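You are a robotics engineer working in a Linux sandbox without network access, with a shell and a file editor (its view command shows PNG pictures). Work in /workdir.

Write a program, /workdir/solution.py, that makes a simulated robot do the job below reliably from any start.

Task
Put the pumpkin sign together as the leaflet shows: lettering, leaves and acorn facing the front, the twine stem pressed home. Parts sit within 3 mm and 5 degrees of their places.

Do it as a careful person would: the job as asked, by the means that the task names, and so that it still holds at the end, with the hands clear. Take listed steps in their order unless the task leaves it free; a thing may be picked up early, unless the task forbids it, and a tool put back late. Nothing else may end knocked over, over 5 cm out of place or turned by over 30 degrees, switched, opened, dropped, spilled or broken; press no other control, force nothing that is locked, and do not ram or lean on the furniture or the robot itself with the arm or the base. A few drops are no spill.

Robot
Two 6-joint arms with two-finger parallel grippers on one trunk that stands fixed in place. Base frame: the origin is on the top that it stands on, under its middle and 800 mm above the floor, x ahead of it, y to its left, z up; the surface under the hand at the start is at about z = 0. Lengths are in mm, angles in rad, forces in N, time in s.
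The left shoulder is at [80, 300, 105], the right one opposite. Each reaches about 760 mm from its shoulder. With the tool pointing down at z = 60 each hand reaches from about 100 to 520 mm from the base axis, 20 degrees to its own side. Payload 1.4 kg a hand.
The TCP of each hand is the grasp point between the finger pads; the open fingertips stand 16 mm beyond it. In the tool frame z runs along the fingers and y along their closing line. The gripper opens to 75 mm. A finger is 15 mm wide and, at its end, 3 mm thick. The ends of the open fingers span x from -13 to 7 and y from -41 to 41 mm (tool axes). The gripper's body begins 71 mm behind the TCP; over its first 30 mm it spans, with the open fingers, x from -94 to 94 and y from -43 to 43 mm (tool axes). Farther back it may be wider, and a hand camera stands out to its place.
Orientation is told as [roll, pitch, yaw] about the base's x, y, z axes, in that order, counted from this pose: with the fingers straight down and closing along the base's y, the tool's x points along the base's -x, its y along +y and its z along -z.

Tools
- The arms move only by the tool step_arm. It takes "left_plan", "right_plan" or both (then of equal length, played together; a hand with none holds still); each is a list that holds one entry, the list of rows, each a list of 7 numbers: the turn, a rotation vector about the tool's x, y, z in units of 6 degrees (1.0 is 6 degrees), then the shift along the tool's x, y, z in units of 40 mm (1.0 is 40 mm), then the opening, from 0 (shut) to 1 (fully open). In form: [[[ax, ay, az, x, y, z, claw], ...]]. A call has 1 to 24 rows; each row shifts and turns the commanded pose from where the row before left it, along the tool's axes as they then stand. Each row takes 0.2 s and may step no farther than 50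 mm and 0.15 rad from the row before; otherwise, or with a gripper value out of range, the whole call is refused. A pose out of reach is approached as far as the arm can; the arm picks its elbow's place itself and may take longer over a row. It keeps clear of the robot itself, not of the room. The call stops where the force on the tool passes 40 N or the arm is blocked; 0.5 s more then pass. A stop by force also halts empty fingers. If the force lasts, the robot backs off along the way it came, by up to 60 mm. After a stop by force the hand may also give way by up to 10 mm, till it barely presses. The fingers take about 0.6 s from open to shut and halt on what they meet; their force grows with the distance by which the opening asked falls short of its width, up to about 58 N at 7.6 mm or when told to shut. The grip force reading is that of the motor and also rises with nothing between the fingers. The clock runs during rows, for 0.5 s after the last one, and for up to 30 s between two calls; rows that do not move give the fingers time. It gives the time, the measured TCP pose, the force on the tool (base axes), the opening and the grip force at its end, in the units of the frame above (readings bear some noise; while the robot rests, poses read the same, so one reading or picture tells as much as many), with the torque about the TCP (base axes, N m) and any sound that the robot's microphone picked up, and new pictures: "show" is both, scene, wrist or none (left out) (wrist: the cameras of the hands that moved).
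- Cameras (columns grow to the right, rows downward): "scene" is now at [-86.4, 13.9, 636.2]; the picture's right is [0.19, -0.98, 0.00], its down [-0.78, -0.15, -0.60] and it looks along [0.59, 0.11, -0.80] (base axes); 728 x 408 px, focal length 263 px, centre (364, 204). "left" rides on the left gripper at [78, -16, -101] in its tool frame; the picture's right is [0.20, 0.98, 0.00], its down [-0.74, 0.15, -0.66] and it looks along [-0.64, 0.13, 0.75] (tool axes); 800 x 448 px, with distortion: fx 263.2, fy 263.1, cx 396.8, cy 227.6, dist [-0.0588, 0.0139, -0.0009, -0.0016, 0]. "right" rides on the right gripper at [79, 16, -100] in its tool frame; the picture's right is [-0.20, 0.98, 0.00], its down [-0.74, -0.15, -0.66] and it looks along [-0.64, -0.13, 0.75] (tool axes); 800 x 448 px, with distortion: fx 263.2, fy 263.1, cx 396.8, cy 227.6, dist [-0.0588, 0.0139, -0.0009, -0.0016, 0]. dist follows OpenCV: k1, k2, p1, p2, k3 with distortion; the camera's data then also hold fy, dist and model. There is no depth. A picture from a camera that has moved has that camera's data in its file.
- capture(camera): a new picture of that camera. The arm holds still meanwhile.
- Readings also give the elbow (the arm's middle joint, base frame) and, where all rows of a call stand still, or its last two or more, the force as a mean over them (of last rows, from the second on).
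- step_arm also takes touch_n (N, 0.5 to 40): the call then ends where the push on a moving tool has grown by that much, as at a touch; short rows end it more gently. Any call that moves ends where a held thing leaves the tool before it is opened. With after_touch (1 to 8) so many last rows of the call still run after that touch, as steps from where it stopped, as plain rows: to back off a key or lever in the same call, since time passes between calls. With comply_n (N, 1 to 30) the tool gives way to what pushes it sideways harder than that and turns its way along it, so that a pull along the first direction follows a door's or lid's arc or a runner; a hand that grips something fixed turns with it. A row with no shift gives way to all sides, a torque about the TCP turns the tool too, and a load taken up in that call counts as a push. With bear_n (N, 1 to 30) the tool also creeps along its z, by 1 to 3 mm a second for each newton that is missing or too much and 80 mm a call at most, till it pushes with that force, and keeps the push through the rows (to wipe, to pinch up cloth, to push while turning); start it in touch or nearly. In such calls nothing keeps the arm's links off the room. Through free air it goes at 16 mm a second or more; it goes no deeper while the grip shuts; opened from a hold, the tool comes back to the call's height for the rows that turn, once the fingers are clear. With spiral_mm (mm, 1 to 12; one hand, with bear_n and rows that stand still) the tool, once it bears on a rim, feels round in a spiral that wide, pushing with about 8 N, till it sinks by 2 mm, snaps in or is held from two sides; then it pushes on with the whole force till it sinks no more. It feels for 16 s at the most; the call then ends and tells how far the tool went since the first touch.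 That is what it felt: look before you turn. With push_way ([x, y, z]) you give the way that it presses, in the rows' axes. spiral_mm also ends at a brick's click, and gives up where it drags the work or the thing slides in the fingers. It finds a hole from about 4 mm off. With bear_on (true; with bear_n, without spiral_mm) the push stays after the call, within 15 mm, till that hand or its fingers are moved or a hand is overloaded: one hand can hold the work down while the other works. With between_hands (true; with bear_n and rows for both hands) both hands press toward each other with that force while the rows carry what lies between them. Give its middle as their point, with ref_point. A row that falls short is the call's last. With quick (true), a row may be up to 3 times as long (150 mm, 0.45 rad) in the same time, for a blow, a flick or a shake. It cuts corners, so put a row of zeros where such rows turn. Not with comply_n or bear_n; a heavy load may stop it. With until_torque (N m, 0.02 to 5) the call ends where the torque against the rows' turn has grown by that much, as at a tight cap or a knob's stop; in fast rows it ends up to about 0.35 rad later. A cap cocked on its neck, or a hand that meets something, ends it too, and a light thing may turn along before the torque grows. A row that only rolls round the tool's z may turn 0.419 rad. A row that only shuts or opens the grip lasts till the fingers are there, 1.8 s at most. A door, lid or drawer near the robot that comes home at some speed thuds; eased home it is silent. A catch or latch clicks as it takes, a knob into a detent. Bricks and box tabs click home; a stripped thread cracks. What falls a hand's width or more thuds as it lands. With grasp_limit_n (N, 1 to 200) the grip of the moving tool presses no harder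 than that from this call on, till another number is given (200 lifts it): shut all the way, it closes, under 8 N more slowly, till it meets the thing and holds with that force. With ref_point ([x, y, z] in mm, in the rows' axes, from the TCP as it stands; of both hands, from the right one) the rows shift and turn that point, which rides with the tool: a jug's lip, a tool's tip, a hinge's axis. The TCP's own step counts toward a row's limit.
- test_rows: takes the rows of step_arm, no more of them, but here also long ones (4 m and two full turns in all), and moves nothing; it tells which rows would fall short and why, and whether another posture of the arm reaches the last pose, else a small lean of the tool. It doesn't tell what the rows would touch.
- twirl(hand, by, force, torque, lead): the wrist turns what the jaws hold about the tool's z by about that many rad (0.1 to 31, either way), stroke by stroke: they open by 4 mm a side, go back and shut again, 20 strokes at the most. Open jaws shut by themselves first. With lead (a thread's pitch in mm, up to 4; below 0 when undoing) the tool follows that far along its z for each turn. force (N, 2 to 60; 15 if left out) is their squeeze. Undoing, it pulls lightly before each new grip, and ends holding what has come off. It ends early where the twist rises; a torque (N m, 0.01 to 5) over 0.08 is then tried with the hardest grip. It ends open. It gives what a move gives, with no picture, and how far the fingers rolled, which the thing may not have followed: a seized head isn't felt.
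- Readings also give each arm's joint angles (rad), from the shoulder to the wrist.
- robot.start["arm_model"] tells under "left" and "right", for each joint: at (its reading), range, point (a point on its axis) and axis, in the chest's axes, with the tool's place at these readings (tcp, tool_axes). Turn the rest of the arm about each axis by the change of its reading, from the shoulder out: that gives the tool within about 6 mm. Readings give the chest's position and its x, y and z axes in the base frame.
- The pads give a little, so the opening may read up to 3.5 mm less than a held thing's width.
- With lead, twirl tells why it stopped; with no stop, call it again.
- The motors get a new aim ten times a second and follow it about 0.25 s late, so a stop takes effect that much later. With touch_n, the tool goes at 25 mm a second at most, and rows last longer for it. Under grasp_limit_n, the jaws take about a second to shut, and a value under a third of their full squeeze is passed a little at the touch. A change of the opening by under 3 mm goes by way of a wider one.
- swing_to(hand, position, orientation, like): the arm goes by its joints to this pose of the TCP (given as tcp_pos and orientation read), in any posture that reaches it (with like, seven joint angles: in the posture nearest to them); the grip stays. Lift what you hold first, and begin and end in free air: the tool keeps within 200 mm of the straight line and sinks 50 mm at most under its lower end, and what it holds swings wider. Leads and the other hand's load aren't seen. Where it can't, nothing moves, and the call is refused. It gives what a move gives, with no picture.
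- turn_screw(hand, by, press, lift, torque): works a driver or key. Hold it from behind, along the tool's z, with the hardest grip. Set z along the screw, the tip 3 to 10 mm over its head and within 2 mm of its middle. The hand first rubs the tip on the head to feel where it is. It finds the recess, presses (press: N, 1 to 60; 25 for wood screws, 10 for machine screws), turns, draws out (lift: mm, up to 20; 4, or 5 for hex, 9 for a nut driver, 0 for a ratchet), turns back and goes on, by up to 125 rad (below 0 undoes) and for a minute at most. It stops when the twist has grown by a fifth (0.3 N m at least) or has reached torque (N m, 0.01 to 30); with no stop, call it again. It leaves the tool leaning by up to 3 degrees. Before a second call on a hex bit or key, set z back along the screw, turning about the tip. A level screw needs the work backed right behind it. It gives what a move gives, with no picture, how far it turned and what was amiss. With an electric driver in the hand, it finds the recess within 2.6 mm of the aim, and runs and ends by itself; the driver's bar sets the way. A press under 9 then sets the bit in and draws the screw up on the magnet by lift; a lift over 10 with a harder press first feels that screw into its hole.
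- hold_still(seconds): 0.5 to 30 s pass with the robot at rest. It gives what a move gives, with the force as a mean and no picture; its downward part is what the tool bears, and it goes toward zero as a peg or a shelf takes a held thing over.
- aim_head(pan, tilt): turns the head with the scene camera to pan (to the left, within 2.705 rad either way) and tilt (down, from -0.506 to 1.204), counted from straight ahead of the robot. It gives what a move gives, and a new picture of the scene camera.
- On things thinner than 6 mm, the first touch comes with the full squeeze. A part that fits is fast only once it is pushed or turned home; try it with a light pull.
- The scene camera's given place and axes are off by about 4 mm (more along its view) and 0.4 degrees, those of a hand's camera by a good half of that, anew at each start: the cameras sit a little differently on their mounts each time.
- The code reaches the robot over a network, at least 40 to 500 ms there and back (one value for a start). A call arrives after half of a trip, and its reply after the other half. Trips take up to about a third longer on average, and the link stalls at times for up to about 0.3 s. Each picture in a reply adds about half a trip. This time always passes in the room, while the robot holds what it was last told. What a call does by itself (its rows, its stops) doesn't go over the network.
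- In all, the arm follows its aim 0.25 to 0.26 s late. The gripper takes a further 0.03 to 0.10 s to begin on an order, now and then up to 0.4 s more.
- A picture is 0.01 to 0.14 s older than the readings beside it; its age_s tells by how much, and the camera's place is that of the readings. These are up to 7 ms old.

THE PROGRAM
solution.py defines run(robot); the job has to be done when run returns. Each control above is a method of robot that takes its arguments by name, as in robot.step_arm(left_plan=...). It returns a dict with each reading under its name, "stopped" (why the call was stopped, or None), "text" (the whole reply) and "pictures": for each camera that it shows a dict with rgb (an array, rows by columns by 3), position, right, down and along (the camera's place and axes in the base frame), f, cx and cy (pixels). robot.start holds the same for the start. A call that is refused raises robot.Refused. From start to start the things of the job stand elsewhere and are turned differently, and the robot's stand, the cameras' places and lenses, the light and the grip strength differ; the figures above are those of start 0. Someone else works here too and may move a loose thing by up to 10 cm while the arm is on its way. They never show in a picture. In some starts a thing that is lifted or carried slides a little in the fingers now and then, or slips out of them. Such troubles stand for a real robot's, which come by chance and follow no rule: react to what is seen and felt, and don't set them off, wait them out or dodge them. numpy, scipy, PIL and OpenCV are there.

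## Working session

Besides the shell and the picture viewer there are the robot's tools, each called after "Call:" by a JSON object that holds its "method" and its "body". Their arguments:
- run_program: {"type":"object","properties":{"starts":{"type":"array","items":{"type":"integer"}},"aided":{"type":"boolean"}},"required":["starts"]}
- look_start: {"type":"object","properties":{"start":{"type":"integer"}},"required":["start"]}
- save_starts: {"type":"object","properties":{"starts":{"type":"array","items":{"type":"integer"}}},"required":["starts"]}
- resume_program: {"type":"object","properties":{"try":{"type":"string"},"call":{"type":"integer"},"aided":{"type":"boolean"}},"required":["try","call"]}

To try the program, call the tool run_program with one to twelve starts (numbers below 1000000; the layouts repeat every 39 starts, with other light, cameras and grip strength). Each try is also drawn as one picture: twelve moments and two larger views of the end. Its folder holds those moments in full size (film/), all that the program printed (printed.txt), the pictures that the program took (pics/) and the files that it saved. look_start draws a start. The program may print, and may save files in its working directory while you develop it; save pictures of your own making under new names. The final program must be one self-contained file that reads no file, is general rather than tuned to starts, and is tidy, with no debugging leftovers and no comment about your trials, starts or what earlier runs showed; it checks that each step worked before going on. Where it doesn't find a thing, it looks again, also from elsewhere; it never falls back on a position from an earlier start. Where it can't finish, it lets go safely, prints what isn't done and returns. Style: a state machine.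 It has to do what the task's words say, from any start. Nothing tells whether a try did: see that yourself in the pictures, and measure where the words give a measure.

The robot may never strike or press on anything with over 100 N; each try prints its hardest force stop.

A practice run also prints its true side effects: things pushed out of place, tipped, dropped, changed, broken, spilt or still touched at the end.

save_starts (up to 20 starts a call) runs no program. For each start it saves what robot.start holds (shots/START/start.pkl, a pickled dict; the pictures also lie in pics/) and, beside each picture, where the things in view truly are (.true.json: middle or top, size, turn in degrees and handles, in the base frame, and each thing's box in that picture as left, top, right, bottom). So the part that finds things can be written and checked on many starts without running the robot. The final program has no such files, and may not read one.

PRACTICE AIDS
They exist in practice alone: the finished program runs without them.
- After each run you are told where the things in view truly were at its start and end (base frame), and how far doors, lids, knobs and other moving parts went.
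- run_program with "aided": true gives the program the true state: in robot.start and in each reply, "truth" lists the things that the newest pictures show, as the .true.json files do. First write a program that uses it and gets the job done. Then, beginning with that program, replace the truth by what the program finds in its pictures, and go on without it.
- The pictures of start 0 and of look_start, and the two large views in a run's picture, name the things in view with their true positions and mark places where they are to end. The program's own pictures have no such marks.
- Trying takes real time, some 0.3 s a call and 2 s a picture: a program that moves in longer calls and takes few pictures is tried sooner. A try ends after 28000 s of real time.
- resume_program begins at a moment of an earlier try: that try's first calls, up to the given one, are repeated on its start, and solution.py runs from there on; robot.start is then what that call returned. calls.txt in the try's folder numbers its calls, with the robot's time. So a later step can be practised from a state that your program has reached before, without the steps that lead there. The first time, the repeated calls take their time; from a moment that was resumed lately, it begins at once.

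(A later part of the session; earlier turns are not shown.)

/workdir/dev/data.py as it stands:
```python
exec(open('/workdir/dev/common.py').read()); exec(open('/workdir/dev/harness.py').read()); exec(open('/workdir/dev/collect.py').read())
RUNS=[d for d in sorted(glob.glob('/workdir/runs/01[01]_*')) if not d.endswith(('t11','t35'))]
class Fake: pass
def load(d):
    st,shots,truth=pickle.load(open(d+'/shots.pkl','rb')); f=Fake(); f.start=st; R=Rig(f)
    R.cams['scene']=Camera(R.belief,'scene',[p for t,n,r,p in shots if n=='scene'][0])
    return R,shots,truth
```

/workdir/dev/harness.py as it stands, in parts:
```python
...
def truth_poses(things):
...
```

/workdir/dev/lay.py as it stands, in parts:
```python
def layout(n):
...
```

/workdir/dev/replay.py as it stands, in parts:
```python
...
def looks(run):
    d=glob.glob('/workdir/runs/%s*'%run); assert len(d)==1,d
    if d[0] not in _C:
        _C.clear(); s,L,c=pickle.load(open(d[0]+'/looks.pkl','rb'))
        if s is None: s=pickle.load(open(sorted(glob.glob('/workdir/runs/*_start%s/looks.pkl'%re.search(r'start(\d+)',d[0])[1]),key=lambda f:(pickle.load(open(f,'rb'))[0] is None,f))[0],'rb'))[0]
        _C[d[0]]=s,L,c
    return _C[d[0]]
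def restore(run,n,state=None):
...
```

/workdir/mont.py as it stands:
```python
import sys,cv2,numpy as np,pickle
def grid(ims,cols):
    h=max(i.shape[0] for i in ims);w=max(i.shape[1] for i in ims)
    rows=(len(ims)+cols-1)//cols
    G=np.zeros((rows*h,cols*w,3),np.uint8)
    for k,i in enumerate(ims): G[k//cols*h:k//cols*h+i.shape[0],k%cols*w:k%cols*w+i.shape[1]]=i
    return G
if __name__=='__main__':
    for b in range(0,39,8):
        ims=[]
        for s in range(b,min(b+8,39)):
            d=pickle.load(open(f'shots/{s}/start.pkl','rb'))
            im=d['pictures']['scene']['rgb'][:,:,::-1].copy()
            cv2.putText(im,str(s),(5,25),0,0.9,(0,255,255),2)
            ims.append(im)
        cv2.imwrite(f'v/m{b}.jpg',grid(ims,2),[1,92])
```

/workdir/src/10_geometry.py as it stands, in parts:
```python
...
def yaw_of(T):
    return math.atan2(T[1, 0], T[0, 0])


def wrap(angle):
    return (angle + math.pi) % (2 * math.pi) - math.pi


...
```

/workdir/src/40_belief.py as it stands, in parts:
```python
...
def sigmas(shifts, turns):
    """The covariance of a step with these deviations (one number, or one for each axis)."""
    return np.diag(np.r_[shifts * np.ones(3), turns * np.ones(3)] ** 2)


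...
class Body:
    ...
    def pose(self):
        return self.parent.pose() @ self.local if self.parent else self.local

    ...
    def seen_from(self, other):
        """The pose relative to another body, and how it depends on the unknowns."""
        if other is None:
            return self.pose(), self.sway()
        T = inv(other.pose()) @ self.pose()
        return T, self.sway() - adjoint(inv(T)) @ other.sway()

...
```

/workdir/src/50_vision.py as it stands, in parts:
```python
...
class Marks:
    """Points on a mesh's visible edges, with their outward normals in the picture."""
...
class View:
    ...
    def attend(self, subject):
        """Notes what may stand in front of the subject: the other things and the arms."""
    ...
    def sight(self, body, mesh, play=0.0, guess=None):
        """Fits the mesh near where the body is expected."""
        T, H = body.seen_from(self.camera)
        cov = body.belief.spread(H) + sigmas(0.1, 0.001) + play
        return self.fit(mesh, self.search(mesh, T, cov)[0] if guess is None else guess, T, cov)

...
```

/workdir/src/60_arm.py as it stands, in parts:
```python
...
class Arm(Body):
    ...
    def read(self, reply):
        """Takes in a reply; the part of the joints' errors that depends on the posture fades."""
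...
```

```bash
cd /workdir && grep -v "settle" runs/017_start60/log.txt | cut -c1-200 | head -90; cat runs/017_start60/printed.txt | head -30
```

```text
   0   0 STATE wake None
   4   6    look 0 left  
   8  14    look 1 right  
   9  16 STATE survey None
  11  17    look 2 scene  
  11  17    discover foot 0.86 0.52 1.0 [270.56 205.27  24.93] [-0.  0.  1.]
  11  17    discover tray 0.98 0.46 1.0 [356.    -3.34  19.74] [-0. -0.  1.]
  11  17    discover rest 0.96 0.35 0.93 [284.55 465.06  20.26] [-0.  0.  1.]
  11  17    discover leaflet 0.99 0.72 1.0 [559.29 181.37 132.65] [-0.01 -0.5   0.87]
  14  24    look 3 left rest:0.88/0.44/13.3 board:0.88/0.21/9.7 leafl:1.00/0.98/20.8 
  17  29    look 4 scene tray:0.99/0.46/0.7 foot:0.87/0.53/0.8 rest:0.99/0.51/1.1 board:0.95/0.20/0.8 leafl:1.00/0.72/1.6 
  17  29 inspect acorn spray [471.49 222.92  36.16]
  20  52    look 5 left tray:0.99/0.37/10.4 leafl:1.00/0.85/9.5 
  20  52    discover acorn spray 0.55 0.31 0.73 [474.32 210.51  24.97] [-0.86 -0.47  0.18]
  24  67    look 6 left foot:0.96/0.47/2.3 rest:0.82/0.09/2.6 board:0.90/0.19/2.2 
  24  67    discover acorn spray 0.55 0.26 0.74 [472.4  206.8   33.42] [-0.95 -0.26  0.17]
  24  67 inspect leaf spray [289.31   9.02  53.56]
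  28  86    look 7 right tray:0.92/0.54/8.4 foot:0.75/0.38/19.6 rest:0.83/0.36/34.1 board:0.86/0.22/31.9 
  28  86    discover leaf spray 0.84 0.32 0.98 [280.53   8.42  66.89] [ 0. -0.  1.]
  31  94    look 8 right tray:0.99/0.61/3.2 foot:0.88/0.36/3.5 rest:0.89/0.40/4.8 leaf:0.80/0.16/2.7 leafl:0.99/0.63/5.2 
  31  94 inspect stem [420.12 139.78  10.1 ]
  35 106    look 9 left tray:0.98/0.33/3.1 leafl:1.00/0.70/3.4 
  35 106    discover stem 0.95 0.45 1.0 [409.23 138.94  10.04] [-0.    1.   -0.06]
  38 114    look 10 left stem:0.89/0.25/1.0 leafl:1.00/0.81/1.3 
  43 127    look 11 right tray:1.00/0.51/2.4 leaf:0.78/-0.09/2.7 leafl:1.00/0.69/2.8 
  43 127 inspect acorn spray [496.29  29.7   32.38]
  46 151    look 12 right tray:1.00/0.70/3.1 leafl:0.99/0.46/3.2 
  46 151    discover acorn spray 0.59 0.27 0.36 [504.61  32.79  25.68] [-0.71 -0.61 -0.35]
  50 165    look 13 right tray:0.97/0.53/0.6 foot:0.95/0.37/1.2 leaf:0.87/0.03/0.5 stem:0.79/0.22/1.1 leafl:1.00/0.71/1.1 
  50 165    discover acorn spray 0.45 0.15 0.97 [465.56  13.04  53.07] [-0.71 -0.22  0.67]
  50 165 inspect acorn spray [ 227.58 -618.12   12.23]
  54 179    look 14 right  
  54 179    discover acorn spray 0.57 0.16 0.33 [ 350.97 -622.92   39.7 ] [-0.45  0.84 -0.29]
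  57 188    look 15 right tray:0.99/0.22/8.6 
  57 188    discover acorn spray 0.37 0.08 0.72 [ 302.31 -503.63   38.91] [0.3  0.87 0.39]
  61 201    look 16 right tray:1.00/0.79/2.0 leafl:0.98/0.83/2.2 
  61 201 inspect acorn spray [470.23 193.32  45.31]
  66 232    look 17 left tray:0.99/0.39/1.1 stem:0.75/0.28/1.1 leafl:1.00/0.75/1.4 
  66 232    discover acorn spray 0.47 0.02 0.44 [485.64 135.69  23.72] [-0.77 -0.47 -0.42]
  70 248    look 18 left foot:0.94/0.34/1.4 rest:0.83/0.15/0.8 board:0.75/0.18/0.8 leafl:1.00/0.51/1.7 
  70 248    discover acorn spray 0.48 0.09 0.8 [459.69 176.04  54.26] [-0.48 -0.42  0.77]
  73 259    look 19 left tray:1.00/0.19/0.4 foot:0.94/0.39/0.8 rest:0.87/0.27/1.1 board:0.81/0.18/1.1 stem:0.81/0.46/0.5 leafl:0.89/0.58/0.4 
  73 259 inspect acorn spray [254.49 146.08  59.77]
  76 286    look 20 left tray:0.96/0.29/3.8 foot:0.98/0.57/3.5 rest:0.87/0.23/3.0 board:0.85/0.20/2.2 
  76 286    discover acorn spray 0.59 0.1 0.07 [297.71 233.72   4.23] [ 0.12 -0.92  0.39]
  79 298    look 21 left tray:0.95/0.61/2.7 foot:0.91/0.34/2.2 rest:0.76/0.14/3.0 board:0.77/0.17/2.6 leaf:0.90/0.34/2.5 stem:0.68/0.50/3.8 leafl:1.00/0.73/2.0 
  79 298    discover acorn spray 0.66 0.3 0.41 [308.48 260.42  34.92] [-0.34  0.78  0.53]
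  83 315    look 22 left tray:0.90/0.24/2.6 foot:0.94/0.39/1.9 rest:0.99/0.59/2.0 leafl:1.00/0.65/2.3 MISSED acorn spray
  86 319    look 23 left foot:0.91/0.49/2.6 rest:1.00/0.17/2.0 leafl:1.00/0.79/2.4 MISSED acorn spray
  89 323    look 24 left foot:0.94/0.40/0.8 rest:0.98/0.31/0.8 board:0.78/0.17/0.7 leafl:1.00/0.68/1.3 MISSED acorn spray
  94 336    look 25 right tray:0.86/0.60/0.6 leaf:0.78/0.21/0.6 leafl:1.00/0.78/0.7 
  94 336 inspect acorn spray [162.13  19.61  26.08]
  97 359    look 26 right tray:0.93/0.44/1.6 foot:0.89/0.53/1.8 rest:0.81/0.30/2.3 board:0.89/0.21/2.4 leaf:0.87/0.14/1.6 
  97 359    discover acorn spray 0.87 0.58 1.0 [162.77  19.72  25.13] [-0.64  0.71  0.3 ]
 100 368    look 27 right tray:0.93/0.46/2.6 foot:0.73/0.25/2.6 leaf:0.91/0.28/2.3 acorn:0.91/0.42/3.0 leafl:0.96/0.55/3.8 
 100 368 site [170.   0.   0.]
 100 368 STATE choose None
 100 368 STATE move_aside acorn spray
 103 374    look 28 right tray:0.93/0.32/0.5 foot:0.87/0.44/1.8 rest:0.81/0.32/3.7 board:0.88/0.20/3.9 leaf:0.91/0.19/0.4 acorn:0.82/0.63/1.0 
 103 374 detour ('left', 5, array([117.47, 513.57,   8.12]))
 109 389    look 29 left tray:0.93/0.31/1.7 foot:0.90/0.42/1.5 rest:0.86/0.30/1.2 board:0.85/0.22/1.0 leaf:0.90/0.06/1.6 acorn:0.84/0.56/1.7 leafl:1.00/0.87/1.4 
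 114 401    look 30 left tray:0.87/0.39/6.1 acorn:0.71/-0.13/5.5 
 117 403    look 31 left tray:0.89/0.39/1.7 acorn:0.75/-0.11/1.6 
 121 408 take left acorn spray width 6.2 5 miss [ 0.36 -0.07  0.34 -0.   -0.   -0.  ]
 125 412 lifted [-0.16  0.06 29.62] [ 0.4  0.5 -1.8] 6.2
 125 412 STATE deliver acorn spray
 131 431    look 32 left acorn:0.70/-0.04/1.4 
 132 433 !! stopped in row 3 (left hand): the force on the tool passed its limit at 41 N (the readings are from after the stop); the commanded pose is now the measured one None False
 132 433 TROUBLE the left arm was stopped: stopped in row 3 (left hand): the force on the tool passed its limit at 41 N (the readings are from after the stop); the commanded pose is now the measured o
 132 433 STATE recover acorn spray
 134 435 STATE choose acorn spray
 134 435 STATE deliver acorn spray
 137 438    look 33 left acorn:0.74/-0.01/0.1 
 138 440 !! stopped in row 2 (left hand): the force on the tool passed its limit at 42 N (the readings are from after the stop); the commanded pose is now the measured one None False
 138 440 TROUBLE the left arm was stopped: stopped in row 2 (left hand): the force on the tool passed its limit at 42 N (the readings are from after the stop); the commanded pose is now the measured o
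 138 440 STATE recover acorn spray
 140 442 STATE choose acorn spray
 140 442 STATE deliver acorn spray
 141 444 !! stopped in row 7 (left hand): the force on the tool passed its limit at 41 N (the readings are from after the stop); the commanded pose is now the measured one None False
 141 444 TROUBLE the left arm was stopped: stopped in row 7 (left hand): the force on the tool passed its limit at 41 N (the readings are from after the stop); the commanded pose is now the measured o
 141 444 STATE recover acorn spray
 143 446 STATE choose acorn spray
 143 446 STATE deliver acorn spray
 146 450    look 34 left acorn:0.69/-0.03/0.1 
 147 451 !! stopped in row 2 (left hand): the force on the tool passed its limit at 41 N (the readings are from after the stop); the commanded pose is now the measured one None False
 147 451 TROUBLE the left arm was stopped: stopped in row 2 (left hand): the force on the tool passed its limit at 41 N (the readings are from after the stop); the commanded pose is now the measured o
 147 451 STATE recover acorn spray
 149 453 STATE choose acorn spray
 149 453 STATE deliver acorn spray
 152 457    look 35 left acorn:0.71/-0.05/0.0 
the left arm was stopped: stopped in row 3 (left hand): the force on the tool passed its limit at 41 N (the readings are from after the stop); the commanded pose is now the measured one
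the left arm was stopped: stopped in row 2 (left hand): the force on the tool passed its limit at 42 N (the readings are from after the stop); the commanded pose is now the measured one
the left arm was stopped: stopped in row 7 (left hand): the force on the tool passed its limit at 41 N (the readings are from after the stop); the commanded pose is now the measured one
the left arm was stopped: stopped in row 2 (left hand): the force on the tool passed its limit at 41 N (the readings are from after the stop); the commanded pose is now the measured one
the left arm was stopped: stopped in row 2 (left hand): the force on the tool passed its limit at 40 N (the readings are from after the stop); the commanded pose is now the measured one
the left arm was stopped: stopped in row 9 (left hand): the force on the tool passed its limit at 40 N (the readings are from after the stop); the commanded pose is now the measured one
the left arm was stopped: stopped in row 2 (left hand): the force on the tool passed its limit at 42 N (the readings are from after the stop); the commanded pose is now the measured one
the left arm was stopped: stopped in row 9 (left hand): the force on the tool passed its limit at 42 N (the readings are from after the stop); the commanded pose is now the measured one
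Not in place: foot, board, stem, acorn spray, leaf spray
real 915 cpu 203 {'aim_head': 2, 'step_arm': 425, 'hold_still': 47, 'capture': 62}
```

```bash
cd /workdir && for s in 54 59 41 64; do echo == $s; grep -B14 -A6 "TROUBLE" runs/017_start$s/log.txt | cut -c1-190 | head -60; done
```

```text
== 54
 231 414 pick (np.float64(0.9097977393014098), 'right', 6)
 231 414 STATE move_aside stem
 234 418    look 55 right tray:1.00/0.41/1.0 stem:0.76/0.42/1.3 leafl:1.00/0.56/1.3 
 234 418 detour ('right', 6, array([364.13, -77.08,  10.27]))
 238 427    look 56 right tray:1.00/0.80/0.6 stem:0.62/0.00/0.8 leafl:0.93/0.75/1.2 
 239 429       settle 1 1.5 [-0.46  0.88 -0.86]
 241 430    look 57 right tray:1.00/0.81/0.3 stem:0.68/0.06/0.2 leafl:1.00/0.85/0.1 
 243 433       settle 2 1.5 [-0.42 -0.7  -0.9 ]
 246 435       settle 3 1.2 [-0.15  0.43  0.06]
 247 437 take right stem width 4.3 6 miss [ 0.16  0.43 -0.   -0.   -0.    0.  ]
 253 442       settle 3 2.5 [-0.73 -1.16 -1.07]
 253 442 lifted [-0.73 -1.16 27.93] [-0.4  0.9 -0.1] 4.3
 253 442 STATE deliver stem
 254 446 !! stopped in row 12 (right hand): the held thing left the tool; the commanded pose is now the measured one thud False
 254 446 TROUBLE the right arm was stopped: stopped in row 12 (right hand): the held thing left the tool; the commanded pose is now the measured one
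 254 446 STATE recover stem
 256 448 STATE choose stem
 256 448 inspect stem [ 440.39 -123.81   20.  ]
 259 452    look 58 right tray:1.00/0.49/0.2 leafl:0.98/0.63/0.9 
 259 452    discover stem 0.86 0.43 0.91 [ 459.54 -159.57    8.57] [-0.    1.   -0.07]
 262 460    look 59 right tray:0.99/0.74/0.9 rest:0.83/0.22/1.6 stem:0.88/0.47/0.6 leafl:1.00/0.76/0.6 
== 59
 260 487 STATE choose stem
 260 487    misfit board [ 0.06 -0.24  0.5 ] 0.13
 260 487    misfit stem [-0.07 -0.05  0.33] 0.3
 260 487 STATE fetch acorn spray
 266 505    look 71 right acorn:0.80/0.08/0.8 
 266 505 pick None
 266 505 STATE move_aside acorn spray
 269 509    look 72 right acorn:0.83/0.08/0.3 
 269 509 detour ('right', 5, array([222.21, 306.08,   7.16]))
 273 517    look 73 right acorn:0.78/0.18/1.2 
 276 521       settle 3 1.5 [1.04 1.38 1.03]
 278 522    look 74 right acorn:0.80/0.21/2.8 
 281 526       settle 3 1.5 [ 1.86  2.61 10.67]
 285 530       settle 4 1.2 [-10.88   0.35 -11.28]
 285 530 TROUBLE the right hand does not get to the acorn spray
 285 530 STATE recover acorn spray
 287 533 STATE choose acorn spray
 287 533    misfit board [ 0.06 -0.24  0.5 ] 0.13
 287 533    misfit stem [-0.07 -0.05  0.33] 0.3
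 287 533 STATE fetch acorn spray
 291 540    look 75 right  MISSED acorn spray
== 41
 352 649       settle 3 1.5 [ 0.98  0.4  -0.08]
 354 650    look 88 left foot:0.73/0.18/1.4 rest:0.96/0.45/1.1 board:0.81/0.20/1.3 acorn:0.89/0.31/0.8 leafl:0.99/0.71/2.3 
 357 653       settle 3 1.5 [-0.69 -1.22  0.42]
 361 657       settle 4 1.2 [-1.08 -0.53  0.83]
 362 659 take left acorn spray width 13.2 15 miss [-0.79 -0.2  -1.22  0.   -0.    0.01]
 367 663       settle 2 2.5 [0.13 0.06 0.78]
 367 663 lifted [ 0.13  0.06 29.78] [ 0.3 -0.1 -2.1] 13.2
 369 664    look 89 left tray:0.91/0.33/0.8 foot:0.85/0.03/0.6 rest:0.98/0.49/0.7 board:0.91/0.23/0.6 acorn:0.85/0.35/1.9 leafl:1.00/0.70/0.9 
 369 664 STATE deliver acorn spray
 369 664 deliver -inf
 374 708    look 90 left foot:0.74/-0.11/0.9 rest:0.98/0.42/0.6 acorn:0.86/0.47/0.1 
 375 709       settle 1 2 [-1.08 -0.09  1.67]
 377 711 set down [-1.39  0.17 -1.04 -0.   -0.    0.  ] [-3.5  2.4  0.8]
 383 717    look 91 left foot:0.79/-0.04/0.5 rest:0.95/0.47/0.4 acorn:0.92/0.57/16.5 
 383 717 TROUBLE the acorn spray cannot be put in place as it is held
 383 717 STATE recover acorn spray
 383 717 STATE choose acorn spray
 383 717    misfit board [0.18 0.18 0.61] 0.12
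 383 717    misfit stem [-0.01  0.29  0.36] 0.11
 383 717 STATE fetch acorn spray
 387 729    look 92 right rest:0.98/0.79/0.5 acorn:0.88/0.54/0.8 leafl:1.00/0.88/0.8 
== 64
```

```bash
cd /workdir && ls runs/017_start60 | head -40; cat dev/lay.py dev/common.py | head -80; ls dev
```

```text
calls.txt
ck0_wake.bin
ck100_choose.bin
ck100_move_aside.bin
ck125_deliver.bin
ck132_recover.bin
ck134_choose.bin
ck134_deliver.bin
ck138_recover.bin
ck140_choose.bin
ck140_deliver.bin
ck141_recover.bin
ck143_choose.bin
ck143_deliver.bin
ck147_recover.bin
ck149_choose.bin
ck149_deliver.bin
ck153_recover.bin
ck155_choose.bin
ck155_deliver.bin
ck156_recover.bin
ck158_choose.bin
ck158_deliver.bin
ck162_recover.bin
ck164_choose.bin
ck164_deliver.bin
ck165_give_up.bin
ck181_finish.bin
ck9_survey.bin
film
film.png
log.txt
looks.pkl
pics
printed.txt
solution.py
def layout(n):
    T={}
    for f in sorted(glob.glob(f'/workdir/shots/{n}/pics/*true.json')):
        j=json.load(open(f)); j=j['things'] if isinstance(j,dict) else j
        for t in j: T[t['name']]=t
    for d in RUNS:
        if d.endswith(f'start{n}'): T.update(pickle.load(open(d+'/shots.pkl','rb'))[2])
    return T
import sys,os,pickle,json,glob,time
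os.environ.setdefault('OMP_NUM_THREADS','1');os.environ.setdefault('OPENBLAS_NUM_THREADS','1')
sys.path.insert(0,'/workdir')
for _f in sorted(glob.glob('/workdir/src/*.py')): exec(compile(open(_f).read(),_f,'exec'))
from mont import grid as grid_
np.set_printoptions(suppress=True,linewidth=170,precision=3)
def cam_T(p): return frame(Rotation.from_matrix(np.c_[p['right'],p['down'],p['along']]).as_matrix(),p['position'])
def read_T(r,h): return frame(Rotation.from_euler('xyz',r[h+'_orientation']).as_matrix()@FINGERS_DOWN,r[h+'_tcp_pos'])
def Km(p): return np.array([[p['f'],0,p['cx']],[0,p.get('fy',p['f']),p['cy']],[0,0,1.]])
def proj_raw(p,P):
    x=P[...,0]/P[...,2];y=P[...,1]/P[...,2];k1,k2,p1,p2,_=p.get('dist',np.zeros(5));r=x*x+y*y;s=1+k1*r+k2*r*r
    return np.stack([(x*s+2*p1*x*y+p2*(r+2*x*x))*p['f']+p['cx'],(y*s+p1*(r+2*y*y)+2*p2*x*y)*p.get('fy',p['f'])+p['cy']],-1)
def ortho(p,Tcam,Tplane,xr,yr,res):
    u,v=np.meshgrid(np.arange(xr[0],xr[1],res),np.arange(yr[1],yr[0],-res))
    P=carry(inv(Tcam)@Tplane,np.c_[u.ravel(),v.ravel(),0*u.ravel()]); uv=proj_raw(p,P).astype('f4'); uv[P[:,2]<10]=-9
    uv=uv.reshape(u.shape+(2,)); return cv2.remap(p['rgb'],uv[...,0],uv[...,1],cv2.INTER_CUBIC)
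def gam(im,g=.7): return (255*(np.clip(im,0,255)/255.)**g).astype('uint8')
def save(im,n='a'): cv2.imwrite(f'/workdir/v/{n}.jpg',np.ascontiguousarray(im[:,:,::-1]),[1,92])
def draw(view,rgb,things,z=2,crop=None,size=None,flip=True):
    im=cv2.resize(gam(rgb),None,fx=z,fy=z,interpolation=cv2.INTER_CUBIC); c=view.camera
    for t in things:
        if isinstance(t,tuple): mesh,T=t
        else:
            if not t.known: continue
            view.attend(t); mesh,T=t.shape,t.seen_from(c)[0]
        m=Marks(view,mesh,T,2.5/min(z,2)*1.5)
        for u in (c.project(carry(T,m.places))+.5)*z-.5: cv2.circle(im,(int(round(u[0])),int(round(u[1]))),1 if z>2 else 0,(0,255,0),-1)
    if crop is not None:
        u=np.clip(c.project(carry(inv(c.pose()),crop))*z,np.array(size)/2,np.array(im.shape[1::-1])-np.array(size)/2); im=cv2.getRectSubPix(im,size,(float(int(u[0])),float(int(u[1]))))
    return np.ascontiguousarray(im[::-1,::-1]) if flip and c.parent else im
def log(*a): pass
acorn.npy
blue.npy
board.npy
build.sh
c1.py
c2.py
c3.py
calls.py
collect.py
common.py
data.py
ed.py
errfit.py
ex1.py
ex2.py
ex3.py
ex4.py
ex5.py
f1.py
f2.py
finger.npy
fr1.py
fr2.py
fr3.py
g1.py
g2.py
g3.py
g4.py
harness.py
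kin0.py
lay.py
letters.npy
m1.py
p1.py
r1.py
r2.py
r3.py
r4.py
r5.py
r6.py
replay.py
sfm.py
shapefit.py
shotsheet.py
show.py
simlift.py
src_v1
t1.py
t2.py
t3.py
t4.py
t5.py
t6.py
t7.py
t8.py
t9.py
tail.py
v1.py
v2.py
v3.py
w1.py
w2.py
```

```bash
cd /workdir; cat > dev/d1.py <<'E'
exec(open('/workdir/dev/replay.py').read()); exec(open('/workdir/dev/harness.py').read()); exec(open('/workdir/dev/data.py').read()); exec(open('/workdir/dev/lay.py').read())
for s in (45,54,58,59,64,67,41,60):
    start,L,calls=looks('017_start%d'%s); T=layout(s%39); P=truth_poses(T.values())
    print(s, {k:P[k][:2,3].round(0) for k in('tray','rest') if k in P})
    for n in (4,10,20,40,70,len(L)-1):
        if n<len(L):
            th=L[n]['things']; print('  ',n,[th[k][2][:3,3].round(1) for k in('tray','rest')],[ (a[1]*1000).round(0) for a in L[n]['arms']])
E
python dev/d1.py
```

```text
45 {'tray': array([ 293., -381.]), 'rest': array([282.,  69.])}
   4 [array([ 292.3, -380.9,   -0. ]), array([283.9,  69.8,   0.1])] [array([-20., -36.,  14., -42.,   3.,   6.]), array([ 0., -0., -0., -0., -0.,  0.])]
   10 [array([ 302. , -377.9,   -0.2]), array([288.9,  72.9,   0. ])] [array([ -6., -33.,  11., -43.,   0.,  10.]), array([ -9.,  -0.,  -8., -25., -32.,  22.])]
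   20 [array([ 302.2, -377.8,   -0.1]), array([290.6,  73.6,  -0. ])] [array([ -5., -20.,   7., -37.,  -1.,  16.]), array([ -8.,   1.,  -8., -26., -31.,  26.])]
   40 [array([ 301.1, -380.5,   -0.1]), array([294.6,  70.9,  -0.3])] [array([ -1., -11.,   2., -53.,  -3.,  27.]), array([-18.,   1.,  -7., -25., -29.,  26.])]
   70 [array([ 301.2, -380.3,   -0.2]), array([294.4,  71.2,  -0.1])] [array([ -1., -11.,   2., -52.,  -1.,  27.]), array([-17.,   2.,  -7., -27., -28.,  28.])]
   147 [array([ 300.5, -381.3,   -0. ]), array([294.3,  69.7,  -0.5])] [array([ -2.,  -7.,   2., -53.,   7.,  28.]), array([-19.,   2.,  -7., -25., -28.,  26.])]
54 {'tray': array([ 334., -258.]), 'rest': array([317., 234.])}
   4 [array([ 331.3, -260.3,    0. ]), array([294.4, 228.3,   0. ])] [array([-53.,  20., -27.,  85., -35., -78.]), array([-0., -0.,  0.,  0., -0.,  0.])]
   10 [array([ 343.4, -242.9,   -0. ]), array([302.4, 246.7,   0. ])] [array([ 15., -11.,   1.,  61., -20., -34.]), array([ 45., -17.,   7., -53.,   2.,  70.])]
   20 [array([ 344.6, -242.1,    0.2]), array([304.4, 249.6,  -0.4])] [array([ 40.,  -7.,  11.,  53.,  -4., -12.]), array([ 45.,  -8.,  -2., -46.,   2.,  70.])]
   40 [array([ 344.9, -243.9,   -0.2]), array([307.3, 247.8,  -0.6])] [array([47., -2., 18., 40.,  3., -5.]), array([ 40.,  -3.,  -3., -45.,   2.,  70.])]
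   70 [array([ 344.2, -245.4,   -0.3]), array([308.3, 245.8,  -0.2])] [array([44.,  5., 11., 42.,  5., -4.]), array([ 35.,  -6.,   1., -46.,   0.,  71.])]
   140 [array([ 344.1, -245.2,   -0.5]), array([308.1, 246. ,   0.2])] [array([44.,  3., 11., 45.,  4., -5.]), array([ 35.,  -4.,   0., -46.,   0.,  71.])]
58 {'tray': array([290., -55.]), 'rest': array([286., 437.])}
   4 [array([289.4, -58.3,   0. ]), array([285.2, 433.6,   0. ])] [array([-15.,  -3.,  13.,   5.,   9.,  12.]), array([ 0., -0.,  0.,  0.,  0., -0.])]
   10 [array([291.2, -50.9,  -0. ]), array([276.4, 441.3,  -0.1])] [array([21.,  4., -3., 33., -3., 36.]), array([ 14.,   8., -11., -14.,  -9., -60.])]
   20 [array([290.7, -51.2,  -0.1]), array([276.3, 441. ,  -0.1])] [array([19.,  3., -1., 32., -4., 37.]), array([ 15.,   4.,  -8., -15.,  -9., -60.])]
   40 [array([289.9, -50.3,  -0.1]), array([273.4, 469.8,   0.1])] [array([18.,  9., -4., 30., -5., 38.]), array([ 16.,  10., -13., -10.,  -9., -55.])]
   70 [array([289.8, -50.1,  -0.4]), array([272.2, 468. ,  -0.1])] [array([17., 11.,  0., 27., -4., 40.]), array([ 16.,  10., -11., -13.,  -7., -52.])]
   83 [array([289.7, -50.1,  -0.4]), array([272.1, 467.6,  -0.1])] [array([17., 10.,  1., 26., -4., 40.]), array([ 16.,  10., -11., -13.,  -7., -52.])]
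59 {'tray': array([303., -11.]), 'rest': array([300., 482.])}
   4 [array([302. ,  -7.9,   0. ]), array([301.9, 484.8,   0. ])] [array([ 31., -12.,   2., -42.,  21.,  -7.]), array([ 0., -0., -0.,  0., -0., -0.])]
   10 [array([310.1, -15.3,   0.1]), array([311.5, 477.2,  -0.1])] [array([ -8.,  -1.,  -5., -38.,   6., -40.]), array([ 0., -0., -0.,  0., -0., -0.])]
   20 [array([306. , -19.1,   0.2]), array([314.7, 473.9,  -0.1])] [array([-25.,   1.,  -6., -39.,   1., -42.]), array([-35.,   0.,   2.,  31.,  10.,  30.])]
   40 [array([305.6, -21.1,  -0.1]), array([316.5, 472. ,  -0.3])] [array([-32.,   7., -12., -38.,   2., -43.]), array([-42.,  -3.,   7.,  32.,  10.,  30.])]
   70 [array([305.2, -19.3,  -0.1]), array([315.3, 473. ,  -0.1])] [array([-29.,   0.,  -2., -42.,   1., -40.]), array([-35.,   1.,   3.,  36.,  12.,  38.])]
   156 [array([303.9, -19.1,   0. ]), array([316.1, 472.8,   0.2])] [array([-31.,  -2.,  -1., -39.,   0., -39.]), array([-34.,  -1.,   5.,  37.,   9.,  40.])]
64 {}
   4 [array([ 298.1, -375.4,   -0. ]), array([343. ,  59.4,   0. ])] [array([  4.,   3.,   3.,  21., -10.,   9.]), array([-0., -0.,  0.,  0.,  0., -0.])]
   10 [array([ 298.8, -369.2,   -0.2]), array([335. ,  45.9,  -0.6])] [array([ 16.,  -1.,   5.,  27., -12.,  19.]), array([-26.,  37.,   7.,  28.,   9., -31.])]
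   20 [array([ 294.3, -385. ,   -1.1]), array([344. ,  51.6,  -1.3])] [array([ 33., -10.,  16.,  27.,  -4.,  48.]), array([-14.,   7.,  17.,  31.,  18.,  -2.])]
   40 [array([ 295.1, -372.3,   -1.3]), array([346.5,  60.3,  -1.8])] [array([  0.,  -2.,   9.,  13., -26.,  14.]), array([-18.,   7.,  13.,  32.,  13.,  -9.])]
   70 [array([ 294.8, -378. ,   -1.7]), array([346.3,  55.8,  -2.1])] [array([-11.,   7.,  -1.,  11., -26.,   6.]), array([-23.,   7.,  14.,  33.,   9.,  -8.])]
   130 [array([ 292.7, -383.5,   -2.5]), array([345.9,  51.2,  -2.2])] [array([-20.,  21., -13.,  16., -23.,   5.]), array([-24.,   3.,  15.,  37.,   8.,  -6.])]
67 {'tray': array([ 298., -401.])}
   4 [array([ 297.5, -397.6,   -0.1]), array([257. ,  52.2,   0.1])] [array([-17.,  -3.,   1.,  -7., -33.,  76.]), array([ 0.,  0., -0.,  0., -0.,  0.])]
   10 [array([ 295.7, -403.5,   -0. ]), array([254.8,  47.4,  -0.1])] [array([-26.,   5., -10.,  -8., -31.,  65.]), array([  1.,   1.,   2.,  15.,   9., -21.])]
   20 [array([ 294.6, -403.3,   -0. ]), array([254.2,  47.7,   0. ])] [array([-26.,   4.,  -9.,  -7., -31.,  66.]), array([  0.,  -0.,   4.,  15.,  10., -18.])]
   40 [array([ 293. , -404.9,   -0. ]), array([256. ,  47.2,  -0.4])] [array([-22.,   9., -14.,  -9., -24.,  78.]), array([ -5.,   2.,   3.,  17.,  16., -16.])]
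   70 [array([ 292.7, -405.5,   -0.1]), array([257. ,  46.6,  -0.4])] [array([-22.,  14., -21.,  -4., -27.,  79.]), array([ -7.,   6.,   1.,  19.,  16., -16.])]
   141 [array([ 292. , -404.8,   -0.5]), array([255.8,  47.2,  -0.4])] [array([-22.,  14., -19.,   0., -24.,  78.]), array([ -5.,   7.,   2.,  19.,  15., -15.])]
41 {'tray': array([ 305., -264.]), 'rest': array([362., 156.])}
   4 [array([ 297.7, -264.6,    0. ]), array([352.5, 158. ,  -0. ])] [array([ 13.,  10.,  -1.,  33.,   3., -15.]), array([-0., -0., -0., -0., -0.,  0.])]
   10 [array([ 294.5, -267.1,    0.2]), array([352.3, 153.7,  -0.1])] [array([  0.,   0.,   8.,  23.,   6., -18.]), array([17., -6.,  7., 41., 63., 41.])]
   20 [array([ 295.4, -266.9,    0.3]), array([353.7, 154.1,  -0.1])] [array([  2.,   1.,   8.,  20.,   7., -16.]), array([18., -1.,  2., 42., 62., 42.])]
   40 [array([ 295.3, -266.6,    0.4]), array([354.4, 155.1,  -0.5])] [array([  5.,   5.,   6.,  28.,   1., -11.]), array([18.,  2., -0., 44., 63., 44.])]
   70 [array([ 295. , -266.5,    0.4]), array([354.3, 154.8,  -0.1])] [array([  3.,   5.,   3.,  33.,   1., -13.]), array([17.,  2., -0., 45., 62., 45.])]
   151 [array([ 294.9, -266.7,    0.6]), array([354.1, 155. ,  -0.3])] [array([  2.,   4.,   5.,  33.,   1., -15.]), array([17.,  4., -3., 47., 63., 44.])]
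60 {'rest': array([307., 465.])}
   4 [array([349.4,   0.7,  -0. ]), array([299.7, 470.7,  -0. ])] [array([ -9.,  18., -12.,  50., -28.,   4.]), array([ 0., -0., -0., -0., -0.,  0.])]
   10 [array([339.4,  -0.8,   0.1]), array([292.1, 470.2,  -0.1])] [array([ -5.,   2.,  10.,  52., -40.,  15.]), array([  9.,   9.,  -1.,  42., -11., -30.])]
   20 [array([340.2,  -1. ,  -0. ]), array([291.3, 470.2,  -0.1])] [array([ -5.,   4.,   6.,  55., -42.,  13.]), array([  5.,  14., -11.,  52., -19., -38.])]
   38 [array([339.3,  -0.7,  -0.2]), array([289.6, 470.7,  -0.2])] [array([ -3.,   3.,  10.,  56., -39.,  12.]), array([  6.,  14.,  -8.,  50., -21., -39.])]
```

```bash
cd /workdir && cat dev/errfit.py; cat dev/data.py dev/harness.py; ls runs | tr '\n' ' '
```

```text
import sys; sys.argv=sys.argv; src=open('/workdir/dev/sfm.py').read().split("if __name__")[0]; exec(src)
run=sys.argv[1]
V,X=pickle.load(open(run+'/sfm.pkl','rb')); L=pickle.load(open(run+'/log.pkl','rb')); s=L[0][2]
V=[v for v in V if v['n']>=25]
K={h:Kin(s,h) for h in('left','right')}
def grav(k,q):
    T,J,P=k.fk(q,True); A=J[3:].T
    ms=[(1,1.4,(P[1]+P[2])/2),(2,1.0,(P[2]+P[3])/2),(3,0.45,P[4]),(4,0.35,P[5]),(5,0.65,app(T,np.array([0,0,-100.]))),(5,0.1,app(T,np.array([79,0,-100.])))]
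    return np.array([sum(m*9.81e-3*A[j]@np.cross(c-P[j],[0,0,-1]) for l,m,c in ms if l>=j) for j in range(6)])
for v in V:
    k=K[v['h']]; v['g']=grav(k,v['q']); T,J,P=k.fk(v['q'],True)
    v['J']=np.vstack([np.cross(J[3:].T,v['T0'][:3,3]-P).T,J[3:]]); v['e']=np.r_[v['T'][:3,3]-v['T0'][:3,3],logR(v['T'][:3,:3]@v['T0'][:3,:3].T)]
    prev=[q6(r,v['h']) for n,kk,r in L[:v['i']] if v['h']+'_joint angles' in r]
    d=np.zeros(6)
    for p in prev[::-1]:
        m=(d==0)&(np.abs(v['q']-p)>0.02); d[m]=np.sign(v['q']-p)[m]
    v['dir']=d; v['P']=P
W=np.r_[1,1,1,200,200,200]
def fit(terms):
    rows=[];names=None
    for v in V:
        c={};p=v['T0'][:3,3];R=v['T0'][:3,:3];J=v['J']
        c['gauge']=(np.c_[np.r_[np.eye(3),np.zeros((3,3))],np.r_[-skew(p-[300,0,0]),np.eye(3)],np.r_[p-[300,0,0],0,0,0]],[10]*3+[.03]*4)
        for h in('left','right'):
            o=float(v['h']==h)
            c[h+'off']=(o*J,[.03]*6); c[h+'cam']=(o*np.block([[R,np.zeros((3,3))],[np.zeros((3,3)),R]]),[2.5]*3+[.005]*3)
            if 'flex' in terms: c[h+'flex']=(o*J*v['g'],[.004]*3+[.02]*3)
            if 'lash' in terms: c[h+'lash']=(o*J*np.tanh(v['g']/0.05),[.01]*6)
            if 'dir' in terms: c[h+'dir']=(o*J*v['dir'],[.01]*6)
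            if 'gain' in terms: c[h+'gain']=(o*J*(v['q']-K[h].at),[.01]*6)
            if 'base' in terms: c[h+'base']=(o*np.c_[np.r_[np.eye(3),np.zeros((3,3))],np.r_[-skew(p-K[h].pt[0]),np.eye(3)]],[3]*3+[.005]*3)
        rows.append(np.hstack([a for a,b in c.values()])*W[:,None])
    A=np.vstack(rows);b=np.concatenate([v['e']*W for v in V]);sg=np.concatenate([b_ for a,b_ in c.values()])
    w=np.ones(len(b))
    for _ in range(5):
        x=np.linalg.solve((A.T*w)@A/0.25+np.diag(1/sg**2),(A.T*w)@b/0.25); r=b-A@x; w=1/(1+r**2)
    r=r.reshape(-1,6)/W
    print(terms,'rms mm',np.sqrt((r[:,:3]**2).mean(0)).round(2),'deg',np.degrees(np.sqrt((r[:,3:]**2).mean(0))).round(2),'med',np.median(np.abs(r[:,:3])).round(2),np.degrees(np.median(np.abs(r[:,3:]))).round(2))
    i=0;o={}
    for k,(a,b_) in c.items(): o[k]=x[i:i+len(b_)]; i+=len(b_)
    return o
np.set_printoptions(suppress=True,linewidth=150)
for t in ([],['flex'],['lash'],['dir'],['gain'],['base'],['flex','dir'],['flex','lash'],['flex','gain'],['flex','base']): fit(t)
for k,x in fit(['flex','lash','dir','gain']).items(): print(k,x.round(4))
for k,x in fit(['flex']).items(): print(k,x.round(4))
print(np.array([v['g'] for v in V]).std(0),np.array([v['g'] for v in V]).mean(0))
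exec(open('/workdir/dev/common.py').read()); exec(open('/workdir/dev/harness.py').read()); exec(open('/workdir/dev/collect.py').read())
RUNS=[d for d in sorted(glob.glob('/workdir/runs/01[01]_*')) if not d.endswith(('t11','t35'))]
class Fake: pass
def load(d):
    st,shots,truth=pickle.load(open(d+'/shots.pkl','rb')); f=Fake(); f.start=st; R=Rig(f)
    R.cams['scene']=Camera(R.belief,'scene',[p for t,n,r,p in shots if n=='scene'][0])
    return R,shots,truth
import pickle, time
class Log:
    """dev: records every reply"""
    def __init__(s, robot):
        s.r = robot; s.log = [('start', {}, robot.start)]; s.start = robot.start; s.Refused = robot.Refused; s.notes = []
    def __getattr__(s, n):
        f = getattr(s.r, n)
        def g(**k):
            r = f(**k); s.log.append((n, k, r)); return r
        return g
    def save(s): pickle.dump(s.log, open('log.pkl', 'wb'))
NAMES={'slotted sign foot':'foot','pumpkin-shaped sign board':'board','sign rest':'rest','sign trimmings board':'tray','twine stem':'stem','leaf spray':'leaf spray','acorn spray':'acorn spray','sign leaflet':'leaflet'}
def truth_poses(things):
    out={}
    for t in things:
        n=NAMES.get(t['name'])
        if not n: continue
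        c=np.array(t['centre']); y=math.radians(t['yaw'])
        if n in('foot','rest','tray'): out[n]=upright(c[0],c[1],0,y)
        elif n=='board': out[n]=upright(c[0],c[1],c[2]-80,y)
        elif n=='leaflet': out[n]=upright(c[0],c[1],0,y)@shift(0,-96,3)@turned(0,-LEAFLET_LEAN)
        elif n=='leaf spray': out[n]=upright(*c,y)@shift(-9.5,0,-26.5)
        elif n=='stem' and t['tilt']<10: out[n]=upright(*c,y)@shift(0,0,-14)
        else: out[n]=upright(*c,y)@turned(0,math.pi/2)@shift(0,0,-20)
    return out
002_start1 004_start0 005_start0 006_start0 007_start0 008_start0 009_start0 009_start5 010_start19 010_start4 011_start1 011_start11 011_start20 011_start26 011_start27 011_start33 011_start35 011_start6 011_start8 011_start9 012_start0 013_start0 014_start0 015_start0 015_start12 015_start26 016_start0 016_start12 016_start26 016_start4 017_start41 017_start45 017_start54 017_start58 017_start59 017_start60 017_start64 017_start67 
```

```bash
cd /workdir && cat > dev/d2.py <<'E'
exec(open('/workdir/dev/replay.py').read())
for s in map(int,sys.argv[1:]):
    run='017_start%d'%s; start,L,calls=looks(run); out=[]; seg=0; lastfoot=None
    for n in range(2,len(L)):
        job,view,rgb=restore(run,n); S={}
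        for k in('tray','rest','leaflet','foot','board'):
            t=job.things[k]
            if not t.known: continue
            if k=='foot':
                p=t.pose()
                if t.parent is not None: lastfoot=None; continue
                if lastfoot is None or np.linalg.norm((p-lastfoot)[:3,3])>40 or abs(wrap(yaw_of(p)-yaw_of(lastfoot)))>1: seg+=1
                lastfoot=p
            if k=='board' and not (t.parent and t.parent.name=='rest'): continue
            view.attend(t); m=Marks(view,t.shape,t.seen_from(view.camera)[0],4)
            if m.share<.3 or len(m.places)<30: continue
            g=view.sight(t,t.shape,sigmas(1.5,.01))
            if g.support>.7: S[k+(str(seg) if k=='foot' else '')]=(g.pose,g.information,g.pull,t.pose())
        cam=view.camera; arm=cam.parent
        out.append(dict(n=n,cam=cam.name,S=S,q=None if arm is None else arm.angles,off=None if arm is None else arm.offsets,local=cam.local,pic=L[n]['pic'],call=L[n]['call'],load=arm and arm.load and arm.load.name))
    pickle.dump((start,out),open('/workdir/runs/%s/sight.pkl'%run,'wb')); print(s,len(out),flush=True)
E
(timeout 560 python dev/d2.py 45 54 58 59 > /tmp/a.txt 2>&1 &) ; timeout 560 python dev/d2.py 64 67 41 60; sleep 20; cat /tmp/a.txt
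```

```text
64 129
67 140
41 150
60 37
45 146
54 139
58 82
59 155
```

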